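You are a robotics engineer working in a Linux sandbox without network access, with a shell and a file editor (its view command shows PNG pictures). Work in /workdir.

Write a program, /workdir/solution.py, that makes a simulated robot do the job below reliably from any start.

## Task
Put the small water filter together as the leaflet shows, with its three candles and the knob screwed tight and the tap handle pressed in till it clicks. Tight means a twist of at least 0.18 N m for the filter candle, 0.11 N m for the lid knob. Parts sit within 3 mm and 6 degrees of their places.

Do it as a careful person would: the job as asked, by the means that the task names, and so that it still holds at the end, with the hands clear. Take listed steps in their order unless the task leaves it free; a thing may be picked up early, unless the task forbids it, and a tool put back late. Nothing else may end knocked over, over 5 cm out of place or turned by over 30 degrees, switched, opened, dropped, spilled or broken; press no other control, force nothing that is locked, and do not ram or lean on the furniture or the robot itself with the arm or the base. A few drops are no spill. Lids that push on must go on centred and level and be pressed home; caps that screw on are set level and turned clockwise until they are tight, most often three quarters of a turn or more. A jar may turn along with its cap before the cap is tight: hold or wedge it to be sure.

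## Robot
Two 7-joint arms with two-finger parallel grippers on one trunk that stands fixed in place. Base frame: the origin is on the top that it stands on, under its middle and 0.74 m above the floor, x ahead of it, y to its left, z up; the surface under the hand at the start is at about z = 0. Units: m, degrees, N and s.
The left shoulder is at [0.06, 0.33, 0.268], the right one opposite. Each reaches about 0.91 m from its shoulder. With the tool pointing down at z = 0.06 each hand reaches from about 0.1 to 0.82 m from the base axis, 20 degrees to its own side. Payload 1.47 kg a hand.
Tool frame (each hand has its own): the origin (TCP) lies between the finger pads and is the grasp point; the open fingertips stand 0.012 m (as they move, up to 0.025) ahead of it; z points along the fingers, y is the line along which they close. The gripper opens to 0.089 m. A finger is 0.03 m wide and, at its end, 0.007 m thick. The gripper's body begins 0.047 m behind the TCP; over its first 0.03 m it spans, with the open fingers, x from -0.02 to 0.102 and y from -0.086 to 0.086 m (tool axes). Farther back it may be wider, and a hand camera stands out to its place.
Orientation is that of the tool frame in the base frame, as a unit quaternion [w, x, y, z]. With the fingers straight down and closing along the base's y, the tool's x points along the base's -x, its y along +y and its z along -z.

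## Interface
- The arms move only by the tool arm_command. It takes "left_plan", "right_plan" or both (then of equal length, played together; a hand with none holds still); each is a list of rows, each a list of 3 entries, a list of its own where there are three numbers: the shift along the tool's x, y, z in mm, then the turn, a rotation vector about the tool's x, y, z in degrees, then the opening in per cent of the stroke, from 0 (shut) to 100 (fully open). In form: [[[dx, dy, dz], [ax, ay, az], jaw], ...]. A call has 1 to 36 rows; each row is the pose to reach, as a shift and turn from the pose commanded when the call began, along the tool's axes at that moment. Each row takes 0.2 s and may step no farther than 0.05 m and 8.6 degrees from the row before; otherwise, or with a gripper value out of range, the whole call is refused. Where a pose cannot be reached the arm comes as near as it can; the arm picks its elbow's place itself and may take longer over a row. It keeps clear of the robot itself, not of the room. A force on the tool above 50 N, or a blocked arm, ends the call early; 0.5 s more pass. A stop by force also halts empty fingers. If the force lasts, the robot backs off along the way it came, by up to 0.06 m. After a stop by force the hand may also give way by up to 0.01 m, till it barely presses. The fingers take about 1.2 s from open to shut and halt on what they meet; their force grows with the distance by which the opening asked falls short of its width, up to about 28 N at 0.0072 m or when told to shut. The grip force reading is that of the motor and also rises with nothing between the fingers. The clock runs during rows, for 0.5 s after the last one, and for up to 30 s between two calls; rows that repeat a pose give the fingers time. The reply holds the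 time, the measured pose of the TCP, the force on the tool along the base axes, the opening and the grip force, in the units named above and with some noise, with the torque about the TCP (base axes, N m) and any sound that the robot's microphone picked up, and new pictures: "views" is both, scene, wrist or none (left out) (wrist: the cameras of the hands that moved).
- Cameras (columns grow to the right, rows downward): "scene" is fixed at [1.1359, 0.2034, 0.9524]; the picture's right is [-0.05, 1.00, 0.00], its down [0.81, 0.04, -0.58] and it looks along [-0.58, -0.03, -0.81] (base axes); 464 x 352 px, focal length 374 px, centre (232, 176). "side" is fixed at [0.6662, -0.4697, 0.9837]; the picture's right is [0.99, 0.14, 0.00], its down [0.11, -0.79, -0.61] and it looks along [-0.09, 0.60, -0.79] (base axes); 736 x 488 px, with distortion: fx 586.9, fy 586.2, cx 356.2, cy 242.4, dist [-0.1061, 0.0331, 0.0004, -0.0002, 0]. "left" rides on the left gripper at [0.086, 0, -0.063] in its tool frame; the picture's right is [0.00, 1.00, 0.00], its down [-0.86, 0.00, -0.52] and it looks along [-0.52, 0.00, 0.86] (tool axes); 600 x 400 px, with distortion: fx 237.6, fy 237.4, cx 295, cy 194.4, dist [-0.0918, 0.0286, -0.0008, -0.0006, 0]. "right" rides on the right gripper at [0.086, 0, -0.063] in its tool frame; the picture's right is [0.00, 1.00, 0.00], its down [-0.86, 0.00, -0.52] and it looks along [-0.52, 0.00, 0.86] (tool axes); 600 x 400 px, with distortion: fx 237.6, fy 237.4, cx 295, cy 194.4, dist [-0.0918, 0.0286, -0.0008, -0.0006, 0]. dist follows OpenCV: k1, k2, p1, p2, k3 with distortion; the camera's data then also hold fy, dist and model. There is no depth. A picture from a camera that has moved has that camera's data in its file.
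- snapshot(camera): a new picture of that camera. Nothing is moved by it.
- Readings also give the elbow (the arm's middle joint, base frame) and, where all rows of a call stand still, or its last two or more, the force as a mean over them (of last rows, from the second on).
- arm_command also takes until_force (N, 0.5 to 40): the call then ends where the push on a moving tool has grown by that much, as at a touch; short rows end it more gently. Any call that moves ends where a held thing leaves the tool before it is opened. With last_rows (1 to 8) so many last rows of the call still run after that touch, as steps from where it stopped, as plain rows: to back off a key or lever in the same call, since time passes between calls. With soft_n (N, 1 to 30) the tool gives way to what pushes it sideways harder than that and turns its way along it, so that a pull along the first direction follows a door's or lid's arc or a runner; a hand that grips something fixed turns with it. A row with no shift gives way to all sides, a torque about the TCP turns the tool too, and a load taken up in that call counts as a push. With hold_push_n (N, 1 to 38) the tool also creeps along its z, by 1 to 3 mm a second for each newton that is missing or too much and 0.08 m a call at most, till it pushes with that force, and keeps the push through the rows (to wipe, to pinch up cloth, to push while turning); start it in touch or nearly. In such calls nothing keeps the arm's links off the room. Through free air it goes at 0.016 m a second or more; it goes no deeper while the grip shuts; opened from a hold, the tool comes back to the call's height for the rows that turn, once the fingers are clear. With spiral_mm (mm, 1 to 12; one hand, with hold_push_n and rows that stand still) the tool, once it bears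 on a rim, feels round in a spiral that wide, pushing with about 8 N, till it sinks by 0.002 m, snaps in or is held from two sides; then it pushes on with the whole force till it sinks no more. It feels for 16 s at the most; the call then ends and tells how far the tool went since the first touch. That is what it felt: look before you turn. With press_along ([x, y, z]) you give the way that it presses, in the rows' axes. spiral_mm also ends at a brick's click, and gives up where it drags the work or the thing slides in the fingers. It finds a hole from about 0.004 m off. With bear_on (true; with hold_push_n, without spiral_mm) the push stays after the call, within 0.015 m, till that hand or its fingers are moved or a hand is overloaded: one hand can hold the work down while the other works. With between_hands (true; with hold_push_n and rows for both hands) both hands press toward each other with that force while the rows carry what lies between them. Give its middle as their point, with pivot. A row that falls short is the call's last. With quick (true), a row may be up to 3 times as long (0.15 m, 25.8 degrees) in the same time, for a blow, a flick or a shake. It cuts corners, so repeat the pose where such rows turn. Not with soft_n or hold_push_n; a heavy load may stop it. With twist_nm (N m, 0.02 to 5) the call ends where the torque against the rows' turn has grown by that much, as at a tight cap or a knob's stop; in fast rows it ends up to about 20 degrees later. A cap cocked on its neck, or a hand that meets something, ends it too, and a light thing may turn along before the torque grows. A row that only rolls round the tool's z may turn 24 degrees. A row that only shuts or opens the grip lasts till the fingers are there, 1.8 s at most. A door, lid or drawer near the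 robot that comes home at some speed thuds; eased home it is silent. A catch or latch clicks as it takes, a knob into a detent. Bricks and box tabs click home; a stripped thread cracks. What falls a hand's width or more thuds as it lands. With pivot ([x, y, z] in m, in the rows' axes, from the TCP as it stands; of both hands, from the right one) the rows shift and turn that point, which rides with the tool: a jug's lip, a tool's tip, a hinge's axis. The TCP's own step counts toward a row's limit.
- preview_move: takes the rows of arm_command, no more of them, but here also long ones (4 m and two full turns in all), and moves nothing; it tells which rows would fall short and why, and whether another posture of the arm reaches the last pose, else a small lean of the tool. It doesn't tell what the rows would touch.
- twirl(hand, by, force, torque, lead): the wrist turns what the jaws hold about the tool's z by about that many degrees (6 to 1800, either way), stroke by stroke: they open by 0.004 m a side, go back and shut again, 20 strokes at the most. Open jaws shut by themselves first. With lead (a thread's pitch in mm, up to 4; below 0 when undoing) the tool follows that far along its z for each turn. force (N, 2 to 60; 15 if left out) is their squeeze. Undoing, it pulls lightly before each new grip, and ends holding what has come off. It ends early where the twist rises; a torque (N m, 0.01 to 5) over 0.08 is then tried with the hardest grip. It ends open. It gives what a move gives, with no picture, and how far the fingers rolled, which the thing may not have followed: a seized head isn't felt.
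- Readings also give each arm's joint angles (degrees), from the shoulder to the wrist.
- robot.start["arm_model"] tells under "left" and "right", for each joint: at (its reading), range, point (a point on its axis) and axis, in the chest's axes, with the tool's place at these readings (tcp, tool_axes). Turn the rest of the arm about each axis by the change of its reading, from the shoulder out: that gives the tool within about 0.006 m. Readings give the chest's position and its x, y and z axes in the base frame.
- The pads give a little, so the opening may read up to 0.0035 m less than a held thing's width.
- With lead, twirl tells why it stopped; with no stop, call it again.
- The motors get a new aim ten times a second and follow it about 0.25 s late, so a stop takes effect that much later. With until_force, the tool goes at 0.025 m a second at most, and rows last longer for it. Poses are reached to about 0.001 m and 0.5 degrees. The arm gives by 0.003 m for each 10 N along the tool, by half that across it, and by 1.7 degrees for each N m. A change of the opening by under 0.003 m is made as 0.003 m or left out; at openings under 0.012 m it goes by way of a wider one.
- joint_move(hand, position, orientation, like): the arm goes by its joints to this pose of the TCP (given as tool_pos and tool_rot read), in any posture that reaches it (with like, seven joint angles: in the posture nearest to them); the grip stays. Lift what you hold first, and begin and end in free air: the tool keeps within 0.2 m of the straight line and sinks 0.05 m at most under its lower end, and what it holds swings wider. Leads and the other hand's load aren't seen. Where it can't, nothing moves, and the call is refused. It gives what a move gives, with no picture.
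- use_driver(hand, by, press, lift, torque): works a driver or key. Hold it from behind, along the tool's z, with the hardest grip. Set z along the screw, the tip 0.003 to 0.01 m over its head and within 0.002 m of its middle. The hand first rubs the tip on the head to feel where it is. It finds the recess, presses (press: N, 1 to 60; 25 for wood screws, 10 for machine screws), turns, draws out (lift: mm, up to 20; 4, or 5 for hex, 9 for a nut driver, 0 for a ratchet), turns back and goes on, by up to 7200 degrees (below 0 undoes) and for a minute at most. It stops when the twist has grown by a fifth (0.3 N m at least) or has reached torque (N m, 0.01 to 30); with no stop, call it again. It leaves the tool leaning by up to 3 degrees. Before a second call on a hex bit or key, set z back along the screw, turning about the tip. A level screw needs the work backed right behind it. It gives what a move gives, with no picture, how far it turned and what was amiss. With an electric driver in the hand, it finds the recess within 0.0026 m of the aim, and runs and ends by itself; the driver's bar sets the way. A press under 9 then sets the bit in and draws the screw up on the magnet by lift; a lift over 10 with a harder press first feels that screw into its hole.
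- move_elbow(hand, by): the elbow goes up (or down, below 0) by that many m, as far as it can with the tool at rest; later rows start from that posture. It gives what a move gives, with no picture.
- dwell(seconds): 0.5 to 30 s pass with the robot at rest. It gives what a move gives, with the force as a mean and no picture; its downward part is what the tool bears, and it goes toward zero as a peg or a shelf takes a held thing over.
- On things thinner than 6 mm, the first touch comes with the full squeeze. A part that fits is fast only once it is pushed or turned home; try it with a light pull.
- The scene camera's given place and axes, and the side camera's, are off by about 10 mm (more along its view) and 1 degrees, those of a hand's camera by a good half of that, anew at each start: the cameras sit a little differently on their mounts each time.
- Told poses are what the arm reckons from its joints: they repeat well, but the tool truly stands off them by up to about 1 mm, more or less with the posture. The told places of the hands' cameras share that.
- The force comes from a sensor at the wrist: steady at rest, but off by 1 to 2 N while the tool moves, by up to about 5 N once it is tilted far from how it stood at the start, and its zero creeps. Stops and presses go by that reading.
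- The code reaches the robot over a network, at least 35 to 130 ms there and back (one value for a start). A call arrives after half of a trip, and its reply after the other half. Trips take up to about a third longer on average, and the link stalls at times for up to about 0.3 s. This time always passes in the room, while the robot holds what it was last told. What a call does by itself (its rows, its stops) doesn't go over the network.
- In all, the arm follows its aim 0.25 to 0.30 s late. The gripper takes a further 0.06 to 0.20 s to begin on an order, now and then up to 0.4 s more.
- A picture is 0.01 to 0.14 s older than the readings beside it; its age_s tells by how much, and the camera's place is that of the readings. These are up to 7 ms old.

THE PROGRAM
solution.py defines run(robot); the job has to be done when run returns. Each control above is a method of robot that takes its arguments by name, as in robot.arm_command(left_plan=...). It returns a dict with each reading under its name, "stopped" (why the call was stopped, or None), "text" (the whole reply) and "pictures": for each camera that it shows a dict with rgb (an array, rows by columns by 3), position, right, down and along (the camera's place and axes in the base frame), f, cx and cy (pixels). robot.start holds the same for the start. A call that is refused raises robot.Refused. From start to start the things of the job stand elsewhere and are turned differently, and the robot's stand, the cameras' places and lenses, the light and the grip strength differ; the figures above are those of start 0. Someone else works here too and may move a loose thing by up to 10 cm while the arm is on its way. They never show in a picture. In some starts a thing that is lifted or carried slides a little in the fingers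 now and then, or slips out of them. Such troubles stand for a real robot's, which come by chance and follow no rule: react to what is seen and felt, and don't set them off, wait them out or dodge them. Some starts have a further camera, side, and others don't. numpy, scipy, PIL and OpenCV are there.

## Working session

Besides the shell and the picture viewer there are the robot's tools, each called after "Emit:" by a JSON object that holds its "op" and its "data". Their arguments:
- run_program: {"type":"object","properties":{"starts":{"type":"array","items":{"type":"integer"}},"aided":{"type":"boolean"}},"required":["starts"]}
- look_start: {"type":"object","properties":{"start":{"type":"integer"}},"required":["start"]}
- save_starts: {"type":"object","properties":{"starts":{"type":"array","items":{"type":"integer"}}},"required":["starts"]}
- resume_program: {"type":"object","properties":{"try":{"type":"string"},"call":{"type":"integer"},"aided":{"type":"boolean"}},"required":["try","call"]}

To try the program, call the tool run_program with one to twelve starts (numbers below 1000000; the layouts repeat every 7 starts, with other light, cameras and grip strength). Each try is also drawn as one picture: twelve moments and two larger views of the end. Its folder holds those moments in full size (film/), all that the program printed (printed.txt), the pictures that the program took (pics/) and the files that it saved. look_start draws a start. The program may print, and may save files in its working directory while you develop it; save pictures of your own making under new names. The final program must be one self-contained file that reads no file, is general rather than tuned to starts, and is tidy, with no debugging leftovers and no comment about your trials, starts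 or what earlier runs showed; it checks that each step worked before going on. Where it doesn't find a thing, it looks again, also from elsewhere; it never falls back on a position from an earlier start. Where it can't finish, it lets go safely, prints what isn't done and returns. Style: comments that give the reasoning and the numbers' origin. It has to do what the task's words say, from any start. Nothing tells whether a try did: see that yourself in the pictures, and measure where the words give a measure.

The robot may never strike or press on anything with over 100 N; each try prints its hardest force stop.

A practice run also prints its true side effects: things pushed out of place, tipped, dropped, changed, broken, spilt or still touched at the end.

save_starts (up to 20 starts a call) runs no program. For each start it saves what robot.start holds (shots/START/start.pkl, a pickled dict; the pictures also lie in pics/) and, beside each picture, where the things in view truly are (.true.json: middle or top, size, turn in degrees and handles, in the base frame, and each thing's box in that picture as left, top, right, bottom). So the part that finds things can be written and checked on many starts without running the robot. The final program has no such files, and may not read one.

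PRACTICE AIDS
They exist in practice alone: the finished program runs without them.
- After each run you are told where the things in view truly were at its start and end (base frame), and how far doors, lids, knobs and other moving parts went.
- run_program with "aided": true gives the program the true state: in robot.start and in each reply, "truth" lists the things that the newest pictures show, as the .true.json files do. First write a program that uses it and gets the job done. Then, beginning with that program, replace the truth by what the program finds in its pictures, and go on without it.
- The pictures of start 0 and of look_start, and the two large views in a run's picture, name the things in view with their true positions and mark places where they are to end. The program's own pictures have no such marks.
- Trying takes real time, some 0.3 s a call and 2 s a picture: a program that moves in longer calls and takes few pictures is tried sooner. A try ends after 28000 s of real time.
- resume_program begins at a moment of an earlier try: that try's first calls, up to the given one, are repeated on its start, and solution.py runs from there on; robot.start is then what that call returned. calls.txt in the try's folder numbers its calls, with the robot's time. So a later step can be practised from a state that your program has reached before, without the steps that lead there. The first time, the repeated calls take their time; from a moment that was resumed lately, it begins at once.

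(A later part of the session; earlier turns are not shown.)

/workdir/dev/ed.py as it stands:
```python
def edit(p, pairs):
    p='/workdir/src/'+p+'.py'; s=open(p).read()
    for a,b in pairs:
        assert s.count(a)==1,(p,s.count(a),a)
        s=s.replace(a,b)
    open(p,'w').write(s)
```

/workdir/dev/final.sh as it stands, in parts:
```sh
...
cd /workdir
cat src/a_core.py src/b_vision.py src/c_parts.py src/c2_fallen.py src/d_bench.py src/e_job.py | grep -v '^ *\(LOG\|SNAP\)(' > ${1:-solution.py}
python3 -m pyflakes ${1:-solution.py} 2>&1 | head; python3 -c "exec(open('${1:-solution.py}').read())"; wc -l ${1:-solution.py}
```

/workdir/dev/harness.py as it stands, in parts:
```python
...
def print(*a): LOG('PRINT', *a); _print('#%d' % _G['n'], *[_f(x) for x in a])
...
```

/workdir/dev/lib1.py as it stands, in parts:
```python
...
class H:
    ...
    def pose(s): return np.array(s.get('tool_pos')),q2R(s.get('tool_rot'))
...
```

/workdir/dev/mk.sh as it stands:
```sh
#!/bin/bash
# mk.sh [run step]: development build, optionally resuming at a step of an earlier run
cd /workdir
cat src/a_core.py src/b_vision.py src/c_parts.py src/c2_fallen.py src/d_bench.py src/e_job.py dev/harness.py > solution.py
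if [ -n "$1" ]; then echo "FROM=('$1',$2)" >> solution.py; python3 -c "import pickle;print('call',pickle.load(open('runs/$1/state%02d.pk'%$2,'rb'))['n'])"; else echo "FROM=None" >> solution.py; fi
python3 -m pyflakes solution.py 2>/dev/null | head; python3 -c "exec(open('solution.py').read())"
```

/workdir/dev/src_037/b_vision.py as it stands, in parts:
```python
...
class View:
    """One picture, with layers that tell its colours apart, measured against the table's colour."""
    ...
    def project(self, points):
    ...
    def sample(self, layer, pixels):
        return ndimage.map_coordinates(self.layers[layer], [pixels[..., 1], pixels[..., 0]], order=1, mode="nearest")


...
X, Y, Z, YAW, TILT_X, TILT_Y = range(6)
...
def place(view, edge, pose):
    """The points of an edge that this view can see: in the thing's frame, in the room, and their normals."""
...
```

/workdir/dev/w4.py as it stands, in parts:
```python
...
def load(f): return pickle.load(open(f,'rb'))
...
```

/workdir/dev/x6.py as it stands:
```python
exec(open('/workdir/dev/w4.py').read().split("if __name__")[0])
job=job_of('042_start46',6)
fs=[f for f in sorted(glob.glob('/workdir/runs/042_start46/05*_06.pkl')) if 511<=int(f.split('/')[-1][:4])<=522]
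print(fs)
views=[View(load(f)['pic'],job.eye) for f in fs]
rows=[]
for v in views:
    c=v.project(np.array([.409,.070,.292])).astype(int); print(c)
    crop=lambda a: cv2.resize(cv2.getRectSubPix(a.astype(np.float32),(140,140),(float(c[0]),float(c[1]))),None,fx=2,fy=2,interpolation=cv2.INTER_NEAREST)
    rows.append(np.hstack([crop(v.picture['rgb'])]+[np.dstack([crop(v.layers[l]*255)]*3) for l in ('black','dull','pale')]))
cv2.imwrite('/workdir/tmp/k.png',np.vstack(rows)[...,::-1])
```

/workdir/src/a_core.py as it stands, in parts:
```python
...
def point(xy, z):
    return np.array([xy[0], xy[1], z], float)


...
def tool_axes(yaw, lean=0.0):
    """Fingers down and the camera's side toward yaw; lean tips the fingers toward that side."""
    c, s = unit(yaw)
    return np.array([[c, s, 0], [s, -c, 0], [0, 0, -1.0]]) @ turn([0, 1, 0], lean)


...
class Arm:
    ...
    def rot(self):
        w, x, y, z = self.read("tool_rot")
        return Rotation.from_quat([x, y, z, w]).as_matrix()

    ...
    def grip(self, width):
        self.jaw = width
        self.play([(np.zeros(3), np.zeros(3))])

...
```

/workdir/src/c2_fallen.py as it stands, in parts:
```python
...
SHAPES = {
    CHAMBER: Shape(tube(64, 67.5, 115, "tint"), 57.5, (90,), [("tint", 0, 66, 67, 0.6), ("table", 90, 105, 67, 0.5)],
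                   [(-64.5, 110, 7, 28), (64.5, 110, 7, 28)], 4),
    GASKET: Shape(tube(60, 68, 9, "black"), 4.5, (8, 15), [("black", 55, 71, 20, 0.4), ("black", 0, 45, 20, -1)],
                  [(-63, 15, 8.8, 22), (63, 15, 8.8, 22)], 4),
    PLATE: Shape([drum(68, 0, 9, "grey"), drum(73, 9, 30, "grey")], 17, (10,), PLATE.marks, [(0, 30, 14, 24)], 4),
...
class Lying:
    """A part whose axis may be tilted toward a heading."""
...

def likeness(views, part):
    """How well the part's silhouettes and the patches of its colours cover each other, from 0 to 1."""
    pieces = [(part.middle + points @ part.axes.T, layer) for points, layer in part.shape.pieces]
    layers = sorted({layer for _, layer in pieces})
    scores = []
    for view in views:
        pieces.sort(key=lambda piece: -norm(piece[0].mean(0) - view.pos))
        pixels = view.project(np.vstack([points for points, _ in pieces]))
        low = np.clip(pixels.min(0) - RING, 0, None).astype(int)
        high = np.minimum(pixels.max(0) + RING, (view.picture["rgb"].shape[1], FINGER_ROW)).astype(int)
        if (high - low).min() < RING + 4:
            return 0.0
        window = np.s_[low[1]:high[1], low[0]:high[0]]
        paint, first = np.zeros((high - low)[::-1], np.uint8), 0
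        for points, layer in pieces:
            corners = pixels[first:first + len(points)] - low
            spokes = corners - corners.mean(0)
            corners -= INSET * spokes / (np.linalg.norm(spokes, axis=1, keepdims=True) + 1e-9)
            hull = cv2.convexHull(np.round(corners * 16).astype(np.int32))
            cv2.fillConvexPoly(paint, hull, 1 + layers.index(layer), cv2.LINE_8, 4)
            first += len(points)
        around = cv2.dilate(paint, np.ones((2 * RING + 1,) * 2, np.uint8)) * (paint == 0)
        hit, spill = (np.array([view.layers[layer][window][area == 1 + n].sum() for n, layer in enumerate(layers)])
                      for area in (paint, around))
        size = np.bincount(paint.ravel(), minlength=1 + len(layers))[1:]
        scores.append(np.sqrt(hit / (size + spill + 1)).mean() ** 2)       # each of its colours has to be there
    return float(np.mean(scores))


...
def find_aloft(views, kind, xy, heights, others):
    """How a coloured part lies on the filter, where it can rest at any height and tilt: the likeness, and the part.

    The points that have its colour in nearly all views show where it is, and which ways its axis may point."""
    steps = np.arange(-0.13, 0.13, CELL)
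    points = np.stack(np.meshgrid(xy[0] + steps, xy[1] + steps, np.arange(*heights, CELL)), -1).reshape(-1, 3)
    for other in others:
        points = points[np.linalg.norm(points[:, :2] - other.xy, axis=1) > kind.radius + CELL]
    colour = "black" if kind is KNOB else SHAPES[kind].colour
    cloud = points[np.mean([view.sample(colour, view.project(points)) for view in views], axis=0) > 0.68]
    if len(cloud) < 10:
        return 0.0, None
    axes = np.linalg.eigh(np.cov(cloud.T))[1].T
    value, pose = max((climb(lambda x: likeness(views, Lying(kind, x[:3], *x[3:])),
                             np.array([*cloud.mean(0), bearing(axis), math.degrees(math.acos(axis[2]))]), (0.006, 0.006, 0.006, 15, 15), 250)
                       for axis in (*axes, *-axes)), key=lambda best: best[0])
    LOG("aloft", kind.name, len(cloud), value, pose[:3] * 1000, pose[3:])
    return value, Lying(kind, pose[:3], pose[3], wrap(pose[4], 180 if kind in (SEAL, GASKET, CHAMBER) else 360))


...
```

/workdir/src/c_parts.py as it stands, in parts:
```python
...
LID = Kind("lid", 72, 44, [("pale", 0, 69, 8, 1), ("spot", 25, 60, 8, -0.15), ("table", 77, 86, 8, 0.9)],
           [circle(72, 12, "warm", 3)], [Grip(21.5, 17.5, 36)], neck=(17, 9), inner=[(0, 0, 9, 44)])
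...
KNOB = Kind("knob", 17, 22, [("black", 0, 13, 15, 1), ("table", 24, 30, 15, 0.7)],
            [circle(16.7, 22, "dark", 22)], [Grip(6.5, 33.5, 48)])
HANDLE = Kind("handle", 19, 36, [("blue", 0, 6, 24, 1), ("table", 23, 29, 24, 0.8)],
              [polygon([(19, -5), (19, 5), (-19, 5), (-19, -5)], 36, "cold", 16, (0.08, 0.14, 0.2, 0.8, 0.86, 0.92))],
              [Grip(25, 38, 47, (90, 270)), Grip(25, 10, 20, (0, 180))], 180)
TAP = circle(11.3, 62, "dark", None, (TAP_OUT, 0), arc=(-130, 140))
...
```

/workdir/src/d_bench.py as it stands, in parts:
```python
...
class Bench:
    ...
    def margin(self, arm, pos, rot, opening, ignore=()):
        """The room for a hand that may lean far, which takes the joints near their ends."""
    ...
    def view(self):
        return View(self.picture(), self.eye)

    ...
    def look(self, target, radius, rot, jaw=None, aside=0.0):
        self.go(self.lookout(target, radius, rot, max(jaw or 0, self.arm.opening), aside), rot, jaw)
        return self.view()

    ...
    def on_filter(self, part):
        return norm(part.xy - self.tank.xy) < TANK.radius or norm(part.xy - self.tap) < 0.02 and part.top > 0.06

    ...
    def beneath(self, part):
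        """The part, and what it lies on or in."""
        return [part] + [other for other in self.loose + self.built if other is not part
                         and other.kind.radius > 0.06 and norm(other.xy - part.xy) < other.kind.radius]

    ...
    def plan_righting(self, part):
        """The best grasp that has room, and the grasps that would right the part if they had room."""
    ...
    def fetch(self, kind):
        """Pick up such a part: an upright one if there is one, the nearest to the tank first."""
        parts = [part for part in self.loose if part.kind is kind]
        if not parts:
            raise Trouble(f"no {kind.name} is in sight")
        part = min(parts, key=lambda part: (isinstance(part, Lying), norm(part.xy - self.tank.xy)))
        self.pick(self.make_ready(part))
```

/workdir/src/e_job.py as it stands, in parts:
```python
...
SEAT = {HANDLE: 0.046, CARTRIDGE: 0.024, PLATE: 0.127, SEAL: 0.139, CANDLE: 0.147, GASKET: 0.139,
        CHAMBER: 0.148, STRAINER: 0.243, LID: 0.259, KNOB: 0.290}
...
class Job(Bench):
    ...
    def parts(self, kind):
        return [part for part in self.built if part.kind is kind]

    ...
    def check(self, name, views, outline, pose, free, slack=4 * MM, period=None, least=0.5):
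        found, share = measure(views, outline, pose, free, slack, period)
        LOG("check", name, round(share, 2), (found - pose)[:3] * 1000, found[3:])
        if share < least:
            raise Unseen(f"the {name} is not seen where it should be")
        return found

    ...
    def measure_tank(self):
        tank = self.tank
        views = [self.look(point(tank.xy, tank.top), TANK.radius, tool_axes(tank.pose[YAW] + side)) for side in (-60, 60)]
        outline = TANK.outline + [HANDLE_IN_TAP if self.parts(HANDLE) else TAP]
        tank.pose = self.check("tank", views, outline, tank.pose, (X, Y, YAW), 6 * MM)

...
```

View /workdir/tmp/k.png

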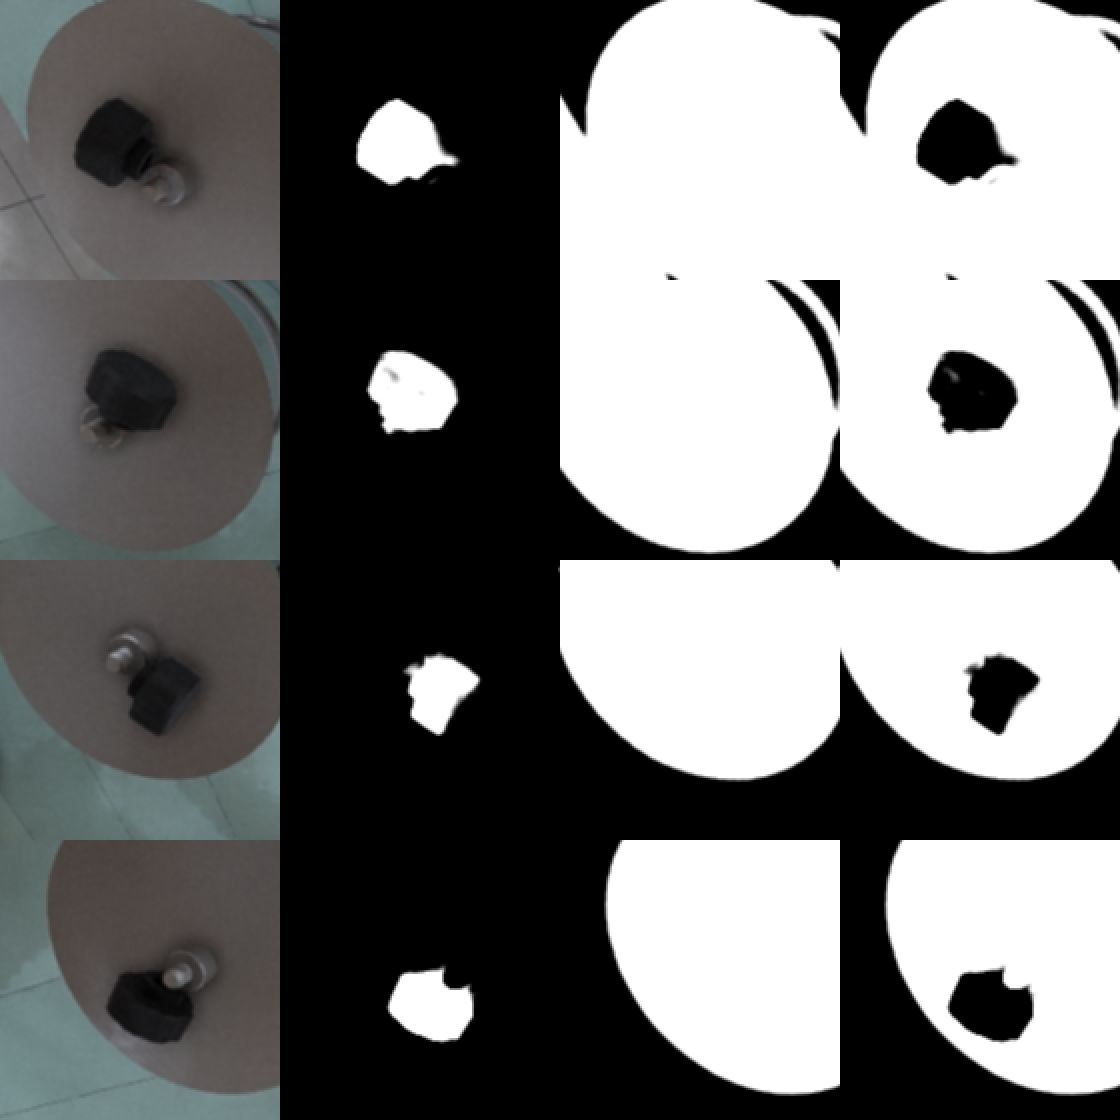

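```bash
cd /workdir; python3 - <<'E'
import sys; sys.path.insert(0,'dev')
from ed import edit
edit('c2_fallen',[
('''def likeness(views, part):
    """How well the part's silhouettes and the patches of its colours cover each other, from 0 to 1."""
    pieces = [(part.middle + points @ part.axes.T, layer) for points, layer in part.shape.pieces]
''','''def likeness(views, part, colour=None):
    """How well the part's silhouettes and the patches of its colours (or of that one) cover each other, from 0 to 1."""
    pieces = [(part.middle + points @ part.axes.T, colour or layer) for points, layer in part.shape.pieces]
'''),
('''    colour = "black" if kind is KNOB else SHAPES[kind].colour
    cloud = points[np.mean([view.sample(colour, view.project(points)) for view in views], axis=0) > 0.68]
''','''    colour = "black" if kind is KNOB else None      # the lid is dull too
    cloud = points[np.mean([view.sample(colour or SHAPES[kind].colour, view.project(points)) for view in views], axis=0) > 0.68]
'''),
('''likeness(views, Lying(kind, x[:3], *x[3:])),
                             np''','''likeness(views, Lying(kind, x[:3], *x[3:]), colour),
                             np'''),
])
E
cat >> dev/x6.py <<'E'
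lid=job.parts(LID)[0]; print([ (p.kind.name,p.pose[:3]*1000) for p in job.built])
import itertools
allf=sorted(glob.glob('/workdir/runs/042_start46/*_06.pkl'))
for n0 in (510,567,624,682,738,795,852):
    fs=[f for f in allf if n0<int(f.split('/')[-1][:4])<=n0+12]
    views=[View(load(f)['pic'],job.eye) for f in fs]
    high=max(p.top for p in job.built)+KNOB.height
    v,f=find_aloft(views,KNOB,job.tank.xy,(SEAT[KNOB]-.02,high+.03),[])
    print(n0,v,(f.middle-point(job.tank.xy,0))*1000,f.heading,f.tilt)
    job.loose.append(f)
    try:
        g,seq=job.plan_righting(f); print(g.pos*1000, np.degrees(math.acos(-g.rot[2,2])), g.then is not None, g.grip.width, job.margin(g.arm,g.pos,g.rot,g.grip.opening,job.beneath(f)))
        job.loose.remove(f)
    except Trouble as e: print(e)
E
python3 dev/x6.py 2>&1 | cut -c1-220
```

```text
[ WARN:0@0.558] global loadsave.cpp:1063 imwrite_ Unsupported depth image for selected encoder is fallbacked to CV_8U.
['/workdir/runs/042_start46/0513_06.pkl', '/workdir/runs/042_start46/0516_06.pkl', '/workdir/runs/042_start46/0519_06.pkl', '/workdir/runs/042_start46/0522_06.pkl']
[165  97]
[197 115]
[187 143]
[155 126]
[('tank', array([423.9,  84.3,   0. ])), ('plate', array([424.9,  84.2, 127. ])), ('gasket', array([424.5,  84.9, 139. ])), ('chamber', array([424. ,  83.7, 148. ])), ('strainer', array([424.1,  83.8, 243. ])), ('lid', a
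   aloft knob 910 0.8809115462813644 [416.2  61.  290.6] [-96.6  87.9]
510 0.8809115462813644 [ -7.8 -23.3 290.6] -96.63781533498606 87.92077714092068
[415.7  56.8 302.9] 15.000000000000018 True 0.033 0.00957665199505647
   aloft knob 968 0.8844597156769232 [416.4  61.4 290.6] [-94.9  90.5]
567 0.8844597156769232 [ -7.6 -22.9 290.6] -94.92354592351167 90.51469555001586
[415.1  47.3 304.2] 29.999999999999993 True 0.033 0.011487086770630008
   aloft knob 958 0.8760384581267121 [416.3  60.7 290.5] [-96.4  87. ]
624 0.8760384581267121 [ -7.6 -23.6 290.5] -96.36073310062994 87.0081762033169
[415.8  56.5 302.7] 15.000000000000018 True 0.033 0.009695258486286776
   aloft knob 877 0.8835535366928826 [412.8  64.9 290.3] [-123.1   88.9]
682 0.8835535366928826 [-11.1 -19.4 290.3] -123.1367164501402 88.87221506026253
[408.9  58.8 303.9] 29.999999999999993 True 0.033 0.013127517670574847
   aloft knob 970 0.8820444225423342 [407.2  69.  291.6] [-125.2   95.2]
738 0.8820444225423342 [-16.7 -15.3 291.6] -125.22119055587666 95.22631947911731
[399.1  57.4 304.9] 29.999999999999993 True 0.033 0.010836401963493416
   aloft knob 910 0.8851385645138341 [407.1  68.8 290.8] [-124.4   92.9]
795 0.8851385645138341 [-16.8 -15.5 290.8] -124.35132613499997 92.89887916114839
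[399.1  57.1 304.2] 29.999999999999993 True 0.033 0.010646722292308928
   aloft knob 912 0.8859248774148004 [406.7  68.6 290.5] [-126.5   93.6]
852 0.8859248774148004 [-17.2 -15.7 290.5] -126.54730587373234 93.55692812849088
[398.2  57.3 303.9] 29.999999999999993 True 0.033 0.011462745347235258
```

```bash
cd /workdir; python3 - <<'E'
import sys; sys.path.insert(0,'dev')
from ed import edit
edit('e_job',[
('''    def place_handle(self):
        self.measure_tank()
        along = self.tank.pose[YAW]
        view = self.look(point(self.tap, 0.062), 0.012, tool_axes(along))
        bore = self.check("tap", [view], [TAP], self.tank.pose, (X, Y))[:2] + self.tap - self.tank.xy
        self.fetch(HANDLE)
''','''    def find_bore(self):
        """A handle that stands askew in the tap hides the bore, but marks its place."""
        for part in self.loose:
            if part.kind is HANDLE and self.on_filter(part):
                return part.xy
        self.measure_tank()
        view = self.look(point(self.tap, 0.062), 0.012, tool_axes(self.tank.pose[YAW]))
        return self.check("tap", [view], [TAP], self.tank.pose, (X, Y))[:2] + self.tap - self.tank.xy

    def place_handle(self):
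        bore, along = self.find_bore(), self.tank.pose[YAW]
        self.fetch(HANDLE)
'''),
])
E
dev/mk.sh; nproc; free -g
```

```text
2
               total        used        free      shared  buff/cache   available
Mem:               3           0           3           0           0           3
Swap:              0           0           0
```

Emit:
{"op": "run_program", "data": {"starts": [107,108,109,110,111,112,113]}}

```text
start 107: the program ran to its end; ended at 1597 s after 1004 calls; force stops 0; side effects: none; picture: runs/043_start107/film.png
truly, at the start (base frame, m): small filter tank middle [0.418, 0.039, 0.068], turned 50.0 degrees; mineral cartridge middle [0.671, 0.512, 0.049], turned 157.0 degrees; candle plate middle [0.619, 0.286, 0.017], turned 135.0 degrees; candle seal middle [0.667, 0.045, 0.004], turned 41.0 degrees; candle seal middle [0.602, -0.013, 0.004], turned -25.0 degrees; candle seal middle [0.612, 0.095, 0.004], turned 125.0 degrees; large gasket middle [0.163, 0.091, 0.029], turned -18.0 degrees; upper chamber middle [0.274, -0.117, 0.058], turned -38.0 degrees; strainer middle [0.163, 0.091, 0.012], turned -18.0 degrees; small filter lid middle [0.748, 0.156, 0.022], turned -136.0 degrees; tap handle middle [0.492, 0.141, 0.018], turned -34.0 degrees; filter candle middle [0.756, 0.392, 0.043], turned 128.0 degrees; filter candle middle [0.606, 0.437, 0.043], turned 122.0 degrees; filter candle middle [0.466, 0.204, 0.043], turned -74.0 degrees; lid knob middle [0.562, 0.202, 0.011], turned -45.0 degrees; water filter leaflet middle [0.383, 0.479, 0.133], turned 51.0 degrees
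truly, at the end (base frame, m): small filter tank middle [0.418, 0.039, 0.068], turned 50.0 degrees; mineral cartridge middle [0.395, 0.058, 0.073], turned 102.0 degrees; candle plate middle [0.395, 0.059, 0.144], turned 49.0 degrees; candle seal middle [0.387, 0.025, 0.143], turned -34.0 degrees; candle seal middle [0.429, 0.071, 0.143], turned 22.0 degrees; candle seal middle [0.367, 0.083, 0.143], turned -48.0 degrees; large gasket middle [0.395, 0.06, 0.144], turned 40.0 degrees; upper chamber middle [0.394, 0.059, 0.206], turned 43.0 degrees; strainer middle [0.395, 0.059, 0.255], turned 69.0 degrees; small filter lid middle [0.395, 0.058, 0.281], turned -103.0 degrees; tap handle middle [0.486, -0.018, 0.064], turned -131.0 degrees; filter candle middle [0.388, 0.024, 0.19], turned 99.0 degrees; filter candle middle [0.368, 0.083, 0.19], turned 96.0 degrees; filter candle middle [0.429, 0.071, 0.19], turned -69.0 degrees; lid knob middle [0.395, 0.058, 0.301], turned -41.0 degrees
#743 the lid: stopped in row 4 (left hand): the held thing left the tool
#809 the lid: stopped in row 4 (left hand): the held thing left the tool
#1001 The filter is put together.
end at 1004 1596.8 real 2470

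start 108: the program ran to its end; ended at 1136 s after 702 calls; force stops 0; side effects: none; picture: runs/043_start108/film.png
truly, at the start (base frame, m): small filter tank middle [0.457, 0.075, 0.068], turned 57.0 degrees; mineral cartridge middle [0.64, 0.508, 0.049], turned 141.0 degrees; candle plate middle [0.603, 0.306, 0.017], turned 134.0 degrees; candle seal middle [0.637, 0.03, 0.004], turned 25.0 degrees; candle seal middle [0.616, 0.149, 0.004], turned -45.0 degrees; candle seal middle [0.647, 0.111, 0.004], turned 134.0 degrees; large gasket middle [0.221, 0.029, 0.029], turned -25.0 degrees; upper chamber middle [0.386, -0.156, 0.058], turned -55.0 degrees; strainer middle [0.221, 0.029, 0.012], turned -25.0 degrees; small filter lid middle [0.736, 0.191, 0.022], turned -130.0 degrees; tap handle middle [0.561, 0.195, 0.018], turned -59.0 degrees; filter candle middle [0.57, 0.446, 0.043], turned 156.0 degrees; filter candle middle [0.721, 0.36, 0.043], turned 161.0 degrees; filter candle middle [0.431, 0.273, 0.043], turned -35.0 degrees; lid knob middle [0.508, 0.246, 0.011], turned -55.0 degrees; water filter leaflet middle [0.395, 0.513, 0.133], turned 50.0 degrees
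truly, at the end (base frame, m): small filter tank middle [0.457, 0.075, 0.068], turned 57.0 degrees; mineral cartridge middle [0.64, 0.508, 0.049], turned 141.0 degrees; candle plate middle [0.603, 0.306, 0.017], turned 134.0 degrees; candle seal middle [0.637, 0.03, 0.004], turned 25.0 degrees; candle seal middle [0.616, 0.149, 0.004], turned -45.0 degrees; candle seal middle [0.647, 0.111, 0.004], turned 134.0 degrees; large gasket middle [0.221, 0.029, 0.029], turned -25.0 degrees; upper chamber middle [0.386, -0.156, 0.058], turned -55.0 degrees; strainer middle [0.221, 0.029, 0.012], turned -25.0 degrees; small filter lid middle [0.736, 0.191, 0.022], turned -130.0 degrees; tap handle middle [0.483, 0.012, 0.011], turned 87.0 degrees; filter candle middle [0.57, 0.446, 0.043], turned 156.0 degrees; filter candle middle [0.721, 0.36, 0.043], turned 161.0 degrees; filter candle middle [0.431, 0.273, 0.043], turned -35.0 degrees; lid knob middle [0.508, 0.246, 0.011], turned -55.0 degrees; water filter leaflet middle [0.395, 0.513, 0.133], turned 50.0 degrees
#93 the tap handle: the fingers did not close on the handle as they should
#227 the tap handle: stopped in row 8 (right hand): the held thing left the tool
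#308 the tap handle: the fingers met something beside the handle
#385 the tap handle: the fingers met something beside the handle
#462 the tap handle: the fingers met something beside the handle
#540 the tap handle: the fingers met something beside the handle
#618 the tap handle: the fingers met something beside the handle
#699 the tap handle: the fingers met something beside the handle
#699 Not done: the tap handle, the cartridge, the candle plate, seal 1, seal 2, seal 3, candle 1, candle 2, candle 3, the plate's turn, the gasket, the chamber, the 
end at 702 1136.1 real 1254

start 109: the program ran to its end; ended at 1344 s after 860 calls; force stops 0; side effects: none; picture: runs/043_start109/film.png
truly, at the start (base frame, m): small filter tank middle [0.446, 0.065, 0.068], turned 51.0 degrees; mineral cartridge middle [0.584, 0.518, 0.049], turned 130.0 degrees; candle plate middle [0.617, 0.307, 0.017], turned 135.0 degrees; candle seal middle [0.645, -0.01, 0.004], turned 67.0 degrees; candle seal middle [0.575, 0.116, 0.004], turned -38.0 degrees; candle seal middle [0.692, 0.061, 0.004], turned 134.0 degrees; large gasket middle [0.198, -0.004, 0.029], turned -25.0 degrees; upper chamber middle [0.371, -0.105, 0.058], turned -46.0 degrees; strainer middle [0.198, -0.004, 0.012], turned -25.0 degrees; small filter lid middle [0.755, 0.172, 0.022], turned -149.0 degrees; tap handle middle [0.524, 0.165, 0.018], turned -45.0 degrees; filter candle middle [0.719, 0.362, 0.043], turned 139.0 degrees; filter candle middle [0.646, 0.461, 0.043], turned 153.0 degrees; filter candle middle [0.485, 0.245, 0.043], turned -74.0 degrees; lid knob middle [0.562, 0.202, 0.011], turned -45.0 degrees; water filter leaflet middle [0.379, 0.543, 0.133], turned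 46.0 degrees
truly, at the end (base frame, m): small filter tank middle [0.447, 0.065, 0.068], turned 51.0 degrees; mineral cartridge middle [0.424, 0.082, 0.073], turned 73.0 degrees; candle plate middle [0.424, 0.083, 0.144], turned 50.0 degrees; candle seal middle [0.396, 0.107, 0.143], turned -146.0 degrees; candle seal middle [0.457, 0.096, 0.143], turned 37.0 degrees; candle seal middle [0.417, 0.048, 0.143], turned 53.0 degrees; large gasket middle [0.424, 0.084, 0.144], turned 6.0 degrees; upper chamber middle [0.424, 0.083, 0.206], turned 25.0 degrees; strainer middle [0.424, 0.083, 0.255], turned 71.0 degrees; small filter lid middle [0.425, 0.082, 0.281], turned -114.0 degrees; tap handle middle [0.516, 0.009, 0.064], turned -129.0 degrees; filter candle middle [0.397, 0.107, 0.19], turned 133.0 degrees; filter candle middle [0.418, 0.048, 0.19], turned 125.0 degrees; filter candle middle [0.458, 0.095, 0.19], turned -70.0 degrees; lid knob middle [0.425, 0.082, 0.301], turned 49.0 degrees
#857 The filter is put together.
end at 860 1344.0 real 2147

start 110: the program ran to its end; ended at 1040 s after 697 calls; force stops 0; side effects: filter2 seal3 on the floor; picture: runs/043_start110/film.png
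truly, at the start (base frame, m): small filter tank middle [0.44, 0.051, 0.068], turned 68.0 degrees; mineral cartridge middle [0.644, 0.496, 0.049], turned 159.0 degrees; candle plate middle [0.619, 0.286, 0.017], turned 135.0 degrees; candle seal middle [0.614, 0.008, 0.004], turned 43.0 degrees; candle seal middle [0.598, 0.11, 0.004], turned -32.0 degrees; candle seal middle [0.647, -0.031, 0.004], turned 116.0 degrees; large gasket middle [0.137, 0.069, 0.029], turned -30.0 degrees; upper chamber middle [0.325, -0.125, 0.058], turned -49.0 degrees; strainer middle [0.137, 0.069, 0.012], turned -30.0 degrees; small filter lid middle [0.743, 0.141, 0.022], turned -135.0 degrees; tap handle middle [0.515, 0.169, 0.018], turned -58.0 degrees; filter candle middle [0.738, 0.442, 0.043], turned 130.0 degrees; filter candle middle [0.561, 0.418, 0.043], turned 160.0 degrees; filter candle middle [0.386, 0.255, 0.043], turned -78.0 degrees; lid knob middle [0.562, 0.202, 0.011], turned -45.0 degrees; water filter leaflet middle [0.402, 0.496, 0.133], turned 42.0 degrees
truly, at the end (base frame, m): small filter tank middle [0.44, 0.051, 0.068], turned 69.0 degrees; mineral cartridge middle [0.414, 0.061, 0.073], turned 119.0 degrees; candle plate middle [0.413, 0.062, 0.144], turned 72.0 degrees; candle seal middle [0.378, 0.074, 0.143], turned -84.0 degrees; candle seal middle [0.439, 0.087, 0.143], turned 32.0 degrees; candle seal middle [1.268, -0.53, -0.736], turned -20.0 degrees; large gasket middle [0.137, 0.069, 0.029], turned -30.0 degrees; upper chamber middle [0.325, -0.125, 0.058], turned -49.0 degrees; strainer middle [0.137, 0.069, 0.012], turned -30.0 degrees; small filter lid middle [0.743, 0.141, 0.022], turned -135.0 degrees; tap handle middle [0.523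, 0.018, 0.064], turned -112.0 degrees; filter candle middle [0.738, 0.442, 0.043], turned 130.0 degrees; filter candle middle [0.561, 0.418, 0.043], turned 160.0 degrees; filter candle middle [0.386, 0.255, 0.043], turned -78.0 degrees; lid knob middle [0.562, 0.202, 0.011], turned -45.0 degrees
#323 seal 3: stopped (left hand): the held thing left the tool
#375 seal 3: the seal is neither on the table nor on the filter
#428 seal 3: the seal is neither on the table nor on the filter
#481 seal 3: the seal is neither on the table nor on the filter
#534 seal 3: the seal is neither on the table nor on the filter
#587 seal 3: the seal is neither on the table nor on the filter
#640 seal 3: the seal is neither on the table nor on the filter
#693 seal 3: the seal is neither on the table nor on the filter
#693 Not done: seal 3, candle 1, candle 2, candle 3, the plate's turn, the gasket, the chamber, the strainer, the lid, the knob, the truing of the stack
end at 697 1039.7 real 1270

start 111: the program ran to its end; ended at 1309 s after 855 calls; force stops 0; side effects: none; picture: runs/043_start111/film.png
truly, at the start (base frame, m): small filter tank middle [0.396, 0.016, 0.068], turned 70.0 degrees; mineral cartridge middle [0.551, 0.414, 0.049], turned 148.0 degrees; candle plate middle [0.583, 0.251, 0.017], turned 135.0 degrees; candle seal middle [0.602, -0.034, 0.004], turned 20.0 degrees; candle seal middle [0.532, 0.097, 0.004], turned -82.0 degrees; candle seal middle [0.658, 0.006, 0.004], turned 130.0 degrees; large gasket middle [0.147, 0.087, 0.029], turned -43.0 degrees; upper chamber middle [0.235, -0.134, 0.058], turned -45.0 degrees; strainer middle [0.147, 0.087, 0.012], turned -43.0 degrees; small filter lid middle [0.696, 0.125, 0.022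], turned -131.0 degrees; tap handle middle [0.475, 0.136, 0.018], turned -49.0 degrees; filter candle middle [0.688, 0.428, 0.043], turned 139.0 degrees; filter candle middle [0.632, 0.362, 0.043], turned 127.0 degrees; filter candle middle [0.449, 0.208, 0.043], turned -35.0 degrees; lid knob middle [0.527, 0.166, 0.011], turned -45.0 degrees; water filter leaflet middle [0.371, 0.51, 0.133], turned 57.0 degrees
truly, at the end (base frame, m): small filter tank middle [0.396, 0.015, 0.068], turned 70.0 degrees; mineral cartridge middle [0.37, 0.025, 0.073], turned 123.0 degrees; candle plate middle [0.369, 0.025, 0.144], turned 68.0 degrees; candle seal middle [0.335, 0.039, 0.143], turned -143.0 degrees; candle seal middle [0.397, 0.048, 0.143], turned -2.0 degrees; candle seal middle [0.373, -0.01, 0.143], turned 75.0 degrees; large gasket middle [0.368, 0.026, 0.144], turned 44.0 degrees; upper chamber middle [0.368, 0.026, 0.206], turned 38.0 degrees; strainer middle [0.369, 0.025, 0.255], turned 40.0 degrees; small filter lid middle [0.37, 0.025, 0.281], turned -102.0 degrees; tap handle middle [0.48, -0.016, 0.064], turned -111.0 degrees; filter candle middle [0.374, -0.01, 0.19], turned 110.0 degrees; filter candle middle [0.335, 0.039, 0.19], turned 98.0 degrees; filter candle middle [0.397, 0.048, 0.19], turned -37.0 degrees; lid knob middle [0.37, 0.025, 0.301], turned -38.0 degrees
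#852 The filter is put together.
end at 855 1308.4 real 2156

start 112: the program ran to its end; ended at 1409 s after 920 calls; force stops 0; side effects: none; picture: runs/043_start112/film.png
truly, at the start (base frame, m): small filter tank middle [0.443, 0.085, 0.068], turned 53.0 degrees; mineral cartridge middle [0.588, 0.43, 0.049], turned 140.0 degrees; candle plate middle [0.619, 0.286, 0.017], turned 135.0 degrees; candle seal middle [0.594, -0.023, 0.004], turned 19.0 degrees; candle seal middle [0.598, 0.112, 0.004], turned -60.0 degrees; candle seal middle [0.654, 0.0, 0.004], turned 139.0 degrees; large gasket middle [0.177, 0.011, 0.029], turned -53.0 degrees; upper chamber middle [0.35, -0.079, 0.058], turned -53.0 degrees; strainer middle [0.177, 0.011, 0.012], turned -53.0 degrees; small filter lid middle [0.756, 0.162, 0.022], turned -137.0 degrees; tap handle middle [0.514, 0.242, 0.018], turned -60.0 degrees; filter candle middle [0.633, 0.504, 0.043], turned 162.0 degrees; filter candle middle [0.686, 0.452, 0.043], turned 159.0 degrees; filter candle middle [0.45, 0.276, 0.043], turned -55.0 degrees; lid knob middle [0.562, 0.202, 0.011], turned -45.0 degrees; water filter leaflet middle [0.4, 0.522, 0.133], turned 55.0 degrees
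truly, at the end (base frame, m): small filter tank middle [0.442, 0.085, 0.068], turned 53.0 degrees; mineral cartridge middle [0.42, 0.102, 0.073], turned 88.0 degrees; candle plate middle [0.419, 0.103, 0.144], turned 52.0 degrees; candle seal middle [0.39, 0.126, 0.143], turned 118.0 degrees; candle seal middle [0.451, 0.117, 0.143], turned 21.0 degrees; candle seal middle [0.413, 0.068, 0.143], turned 71.0 degrees; large gasket middle [0.418, 0.103, 0.144], turned 30.0 degrees; upper chamber middle [0.419, 0.104, 0.206], turned 32.0 degrees; strainer middle [0.419, 0.103, 0.255], turned 46.0 degrees; small filter lid middle [0.419, 0.102, 0.281], turned -99.0 degrees; tap handle middle [0.513, 0.031, 0.064], turned -127.0 degrees; filter candle middle [0.413, 0.067, 0.19], turned 138.0 degrees; filter candle middle [0.39, 0.125, 0.19], turned 158.0 degrees; filter candle middle [0.452, 0.116, 0.19], turned -53.0 degrees; lid knob middle [0.419, 0.102, 0.301], turned -69.0 degrees
#670 the chamber: the fingers met something beside the chamber
#917 The filter is put together.
end at 920 1408.8 real 2229

start 113: the program ran to its end; ended at 1365 s after 868 calls; force stops 0; side effects: none; picture: runs/043_start113/film.png
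truly, at the start (base frame, m): small filter tank middle [0.424, 0.05, 0.068], turned 65.0 degrees; mineral cartridge middle [0.633, 0.467, 0.049], turned 148.0 degrees; candle plate middle [0.619, 0.286, 0.017], turned 135.0 degrees; candle seal middle [0.648, -0.002, 0.004], turned 18.0 degrees; candle seal middle [0.583, 0.133, 0.004], turned -44.0 degrees; candle seal middle [0.604, 0.065, 0.004], turned 164.0 degrees; large gasket middle [0.137, 0.055, 0.029], turned -43.0 degrees; upper chamber middle [0.296, -0.12, 0.058], turned -11.0 degrees; strainer middle [0.137, 0.055, 0.012], turned -43.0 degrees; small filter lid middle [0.729, 0.157, 0.022], turned -135.0 degrees; tap handle middle [0.508, 0.162, 0.018], turned -30.0 degrees; filter candle middle [0.759, 0.415, 0.043], turned 119.0 degrees; filter candle middle [0.712, 0.356, 0.043], turned 112.0 degrees; filter candle middle [0.455, 0.23, 0.043], turned -42.0 degrees; lid knob middle [0.562, 0.202, 0.011], turned -45.0 degrees; water filter leaflet middle [0.405, 0.482, 0.133], turned 46.0 degrees
truly, at the end (base frame, m): small filter tank middle [0.423, 0.05, 0.068], turned 64.0 degrees; mineral cartridge middle [0.397, 0.062, 0.073], turned 113.0 degrees; candle plate middle [0.397, 0.063, 0.144], turned 63.0 degrees; candle seal middle [0.399, 0.027, 0.143], turned -44.0 degrees; candle seal middle [0.427, 0.083, 0.143], turned 9.0 degrees; candle seal middle [0.364, 0.078, 0.143], turned -5.0 degrees; large gasket middle [0.396, 0.064, 0.144], turned 20.0 degrees; upper chamber middle [0.396, 0.064, 0.206], turned 65.0 degrees; strainer middle [0.397, 0.063, 0.255], turned 48.0 degrees; small filter lid middle [0.398, 0.062, 0.281], turned -100.0 degrees; tap handle middle [0.503, 0.011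, 0.064], turned -115.0 degrees; filter candle middle [0.399, 0.027, 0.19], turned 98.0 degrees; filter candle middle [0.364, 0.079, 0.19], turned 97.0 degrees; filter candle middle [0.427, 0.083, 0.19], turned -40.0 degrees; lid knob middle [0.398, 0.062, 0.301], turned -45.0 degrees
#865 The filter is put together.
end at 868 1364.3 real 2196
```

```bash
cd /workdir; cut -c1-250 runs/043_start108/log.txt | grep -v " stray \| found " | head -60; sed -n 78,96p runs/043_start108/moves.txt | cut -c1-200
```

```text
#0 t0 ===== 0 the first look round
#66 t102 ===== 1 the tap handle
#76 t117 check tank 0.88 [-0.31 -0.24  0.  ] [326.9   0.    0. ]
#81 t122 check tap 1 [0.29 0.01 0.  ] [326.9   0.    0. ]
#86 t129 pick handle 1 [-0.56  0.11] [561.  194.7   0.  121.3   0.    0. ]
#93 t141 PRINT the tap handle: the fingers did not close on the handle as they should
#128 t189 lie handle [(5, 0.53), (-1, 0.49), (1, 0.2), (115, 0.85), (180, 0.64)] [614.2 177.9   6.3] [ 57.  114.8]
#137 t213 check tank 0.98 [-0.13 -0.39  0.  ] [327.   0.   0.]
#142 t218 check tap 1 [0.5 0.1 0. ] [327.   0.   0.]
#164 t251 lie handle [(5, 0.56), (0, 0.61), (1, 0.57), (115, 0.88), (180, 0.67)] [613.9 178.4   6.5] [ 57.3 114.6]
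#164 t251 righting left [619.7 187.4  30.4] lean 30 False [   4.7   45.9    0.    85.    27.9   67.1 -131.8] 9 38
#174 t276 took 38.1 [-0.3, 46.1, 6.9, 85.0, 23.5, 65.7, -130.6]
#176 t279 set down [ 526.8 -116.9   30.4] [  34.5   54.5    0.    70.6   31.8   66.2 -118.7]
#184 t293 put [0.  0.6 1.4] [27.7, 54.8, 10.7, 70.9, 22.6, 64.1, -115.0]
#209 t328 lie handle [(2, 0.54), (-14, 0.58), (1, 0.45), (114, 0.86), (183, 0.66)] [ 519.1 -123.1    6.3] [ 43.6 113.7]
#211 t338 righting right [ 527.9 -114.7   30.3] lean 38 69 [ 29.   55.1   0.   68.   -8.9  93.9 -11.6] 37 38
#220 t354 took 38.1 [28.8, 55.3, 0.5, 67.7, -9.4, 94.3, -12.2]
#222 t358 set down [533.1 -97.6  29.1] [   3.2   53.3    0.    89.3   57.6   87.6 -146.2]
#224 t362 heard thud
#227 t368 PRINT the tap handle: stopped in row 8 (right hand): the held thing left the tool
#260 t414 lie handle [(29, 0.48), (25, 0.43), (-28, 0.4), (110, 0.6), (178, 0.49)] [487.8  10.4   8.8] [ -3.9 110. ]
#260 t414 lie handle [(6, 0.29), (16, 0.34), (3, 0.35), (110, 0.27), (180, 0.26)] [725.3 364.6  50.8] [76.2  2.9]
#269 t442 check tank 0.76 [0.22 0.27 0.  ] [327.   0.   0.]
#274 t448 check tap 1 [ 0.59 -0.36  0.  ] [327.   0.   0.]
#297 t484 lie handle [(45, 0.46), (10, 0.36), (0, 0.32), (112, 0.65), (179, 0.53)] [488.4  11.8   7.3] [357.1 111.8]
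#299 t492 righting right [500.5  11.1  30.3] lean 38 69 [29.4 60.   0.  59.7 19.2 93.5 26.5] -8 38
#308 t506 PRINT the tap handle: the fingers met something beside the handle
#341 t550 lie handle [(8, 0.42), (37, 0.41), (34, 0.38), (111, 0.59), (180, 0.47)] [488.4  11.8   8.4] [ -2.1 110.8]
#341 t550 lie handle [(0, 0.24), (9, 0.25), (0, 0.29), (110, 0.28), (179, 0.27)] [433.  270.3  56.4] [146.1  -0.3]
#350 t576 check tank 0.94 [-0.04 -0.26  0.  ] [327.   0.   0.]
#355 t582 check tap 1 [ 0.51 -0.02  0.  ] [327.   0.   0.]
#377 t613 lie handle [(2, 0.41), (8, 0.37), (-1, 0.41), (112, 0.64), (180, 0.52)] [488.8  11.9   7.5] [ -2.1 112.3]
#377 t613 righting left [503.2  11.4  29.2] lean 15 False [32.8 38.7  0.  94.8  8.3 59.8 26.4] -10 38
#385 t628 PRINT the tap handle: the fingers met something beside the handle
#419 t674 lie handle [(10, 0.43), (1, 0.4), (7, 0.36), (113, 0.62), (178, 0.48)] [488.1  12.4   6.9] [ -2.8 113.3]
#428 t696 check tank 0.98 [-0.02  0.19  0.  ] [327.1   0.    0. ]
#433 t702 check tap 1 [ 0.18 -0.29  0.  ] [327.1   0.    0. ]
#455 t733 lie handle [(17, 0.44), (20, 0.41), (0, 0.37), (111, 0.62), (183, 0.48)] [488.5  11.5   7.4] [ -3.4 110.6]
#455 t733 righting left [482.4   5.7  30.6] lean 30 False [ 46.3  42.4   0.   90.2 -22.4  70.4 -36.2] -10 35
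#462 t749 PRINT the tap handle: the fingers met something beside the handle
#496 t797 lie handle [(28, 0.46), (29, 0.43), (31, 0.4), (111, 0.6), (179, 0.48)] [489.   11.4   8.8] [ -2.4 110.9]
#505 t823 check tank 1 [-0.13 -0.03  0.  ] [327.   0.   0.]
#510 t829 check tap 1 [0.71 0.17 0.  ] [327.   0.   0.]
#533 t863 lie handle [(10, 0.39), (10, 0.36), (14, 0.32), (112, 0.64), (179, 0.53)] [488.5  11.8   6.8] [ -2.5 112.4]
#533 t863 righting left [505.8  11.   30.4] lean 30 False [  29.7   51.3    0.    73.5   13.1   82.6 -156. ] -10 38
#540 t882 PRINT the tap handle: the fingers met something beside the handle
#574 t930 lie handle [(-1, 0.52), (37, 0.54), (17, 0.45), (118, 0.74), (182, 0.58)] [488.2  12.5   6.2] [ -1.1 118.1]
#583 t953 check tank 0.97 [0.23 0.23 0.  ] [327.1   0.    0. ]
#588 t958 check tap 1 [ 0.04 -0.57  0.  ] [327.1   0.    0. ]
#610 t990 lie handle [(2, 0.42), (29, 0.4), (12, 0.34), (111, 0.64), (177, 0.52)] [488.8  12.1   7.2] [358.7 111.4]
#610 t990 righting left [482.8   3.5  29.8] lean 45 False [ 50.1  55.3   0.   71.3 -27.8  90.3 148.2] -9 35
#618 t1005 PRINT the tap handle: the fingers met something beside the handle
#652 t1051 lie handle [(26, 0.45), (27, 0.42), (23, 0.38), (110, 0.61), (174, 0.49)] [488.8  12.5   6.9] [ -1.1 110.3]
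#652 t1051 lie handle [(4, 0.28), (-9, 0.35), (9, 0.36), (110, 0.24), (184, 0.23)] [725.2 364.   56.2] [64.9  8.6]
#661 t1074 check tank 0.98 [-0.22 -0.29  0.  ] [327.   0.   0.]
#666 t1080 check tap 1 [0.38 0.19 0.  ] [327.   0.   0.]
#688 t1111 lie handle [(14, 0.44), (28, 0.41), (18, 0.37), (112, 0.62), (179, 0.49)] [488.4  11.5   7.2] [ -2.4 111.8]
#690 t1119 righting right [500.5  10.9  30.3] lean 38 69 [29.5 60.3  0.  59.3 18.9 93.8 26.1] -8 38
#699 t1134 PRINT the tap handle: the fingers met something beside the handle
#699 t1134 PRINT Not done: the tap handle, the cartridge, the candle plate, seal 1, seal 2, seal 3, candle 1, candle 2, candle 3, the plate's turn, the gasket, the chamber, the 
#99 t149.0 joint_move l  [431.2 317.2 330.5] o9.9 g0.0 F[-0.2, -0.1, 0.0] M[0.04, -0.02, -0.01] j7 143.9  
#100 t150.1 dwell l  [431.5 317.  330.5] o9.9 g0.1 F[-0.2, -0.2, 0.2] M[0.05, -0.03, -0.01] j7 143.8  
#102 t157.1 joint_move l  [561.7 377.  330.2] o9.9 g0.0 F[-0.3, -0.2, 0.0] M[0.05, -0.04, 0.0] j7 -163.2  
#103 t158.1 dwell l  [561.6 377.  330.2] o9.9 g0.1 F[-0.3, -0.3, 0.0] M[0.05, -0.04, 0.0] j7 -163.2  
#105 t160.5 joint_move l  [621.4 417.5 330. ] o9.9 g0.0 F[-0.3, -0.2, 0.0] M[0.04, -0.05, 0.0] j7 -86.0  
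#106 t161.6 dwell l  [621.2 417.3 329.9] o9.9 g0.0 F[-0.3, -0.1, 0.1] M[0.02, -0.04, 0.0] j7 -86.1  
#108 t164.4 joint_move l  [641.1 317.  329.7] o9.9 g0.1 F[-0.3, -0.1, 0.0] M[0.02, -0.05, 0.0] j7 13.3  
#109 t165.4 dwell l  [641.1 317.2 329.8] o9.9 g0.1 F[-0.3, -0.1, 0.0] M[0.01, -0.04, 0.0] j7 13.2  
#111 t167.6 joint_move l  [582.3  69.3 330.1] o9.9 g0.1 F[-0.3, -0.2, 0.1] M[0.04, -0.04, 0.01] j7 -0.5  
#112 t168.6 dwell l  [582.3  69.2 330. ] o9.9 g0.0 F[-0.3, -0.2, 0.0] M[0.03, -0.04, 0.01] j7 -0.5  
#114 t172.0 joint_move l  [531.4  37.1 329.9] o9.9 g0.2 F[-0.2, -0.1, 0.1] M[0.03, -0.03, 0.0] j7 -85.0  
#115 t173.0 dwell l  [531.5  37.3 330. ] o9.9 g0.0 F[-0.2, -0.1, 0.1] M[0.04, -0.03, 0.0] j7 -85.0  
#117 t175.3 joint_move l  [361.3 -83.1 330.1] o9.9 g0.0 F[-0.4, -0.1, -0.3] M[0.03, -0.04, 0.0] j7 -13.2  
#118 t176.4 dwell l  [361.8 -82.8 330.4] o9.9 g0.0 F[-0.2, -0.1, 0.0] M[0.03, -0.02, 0.0] j7 -13.3  
#120 t179.4 joint_move l  [311.9  16.8 329.9] o9.9 g0.0 F[-0.2, -0.3, 0.0] M[0.05, -0.04, 0.0] j7 -126.0  
#121 t180.5 dwell l  [312.   16.6 329.9] o9.9 g0.0 F[-0.3, -0.3, 0.0] M[0.06, -0.05, 0.0] j7 -125.9  
#123 t185.6 joint_move l  [251.9  37.3 329.6] o9.9 g0.1 F[-0.1, -0.2, 0.0] M[0.03, -0.02, 0.0] j7 88.6  
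#124 t186.6 dwell l  [251.9  36.9 329.7] o9.9 g0.0 F[-0.2, -0.1, -0.1] M[0.03, -0.03, 0.0] j7 88.5  
#126 t188.2 joint_move l  [382.3 167.4 329.6] o9.9 g0.1 F[-0.3, -0.2, 0.0] M[0.04, -0.05, 0.0] j7 119.5  
```

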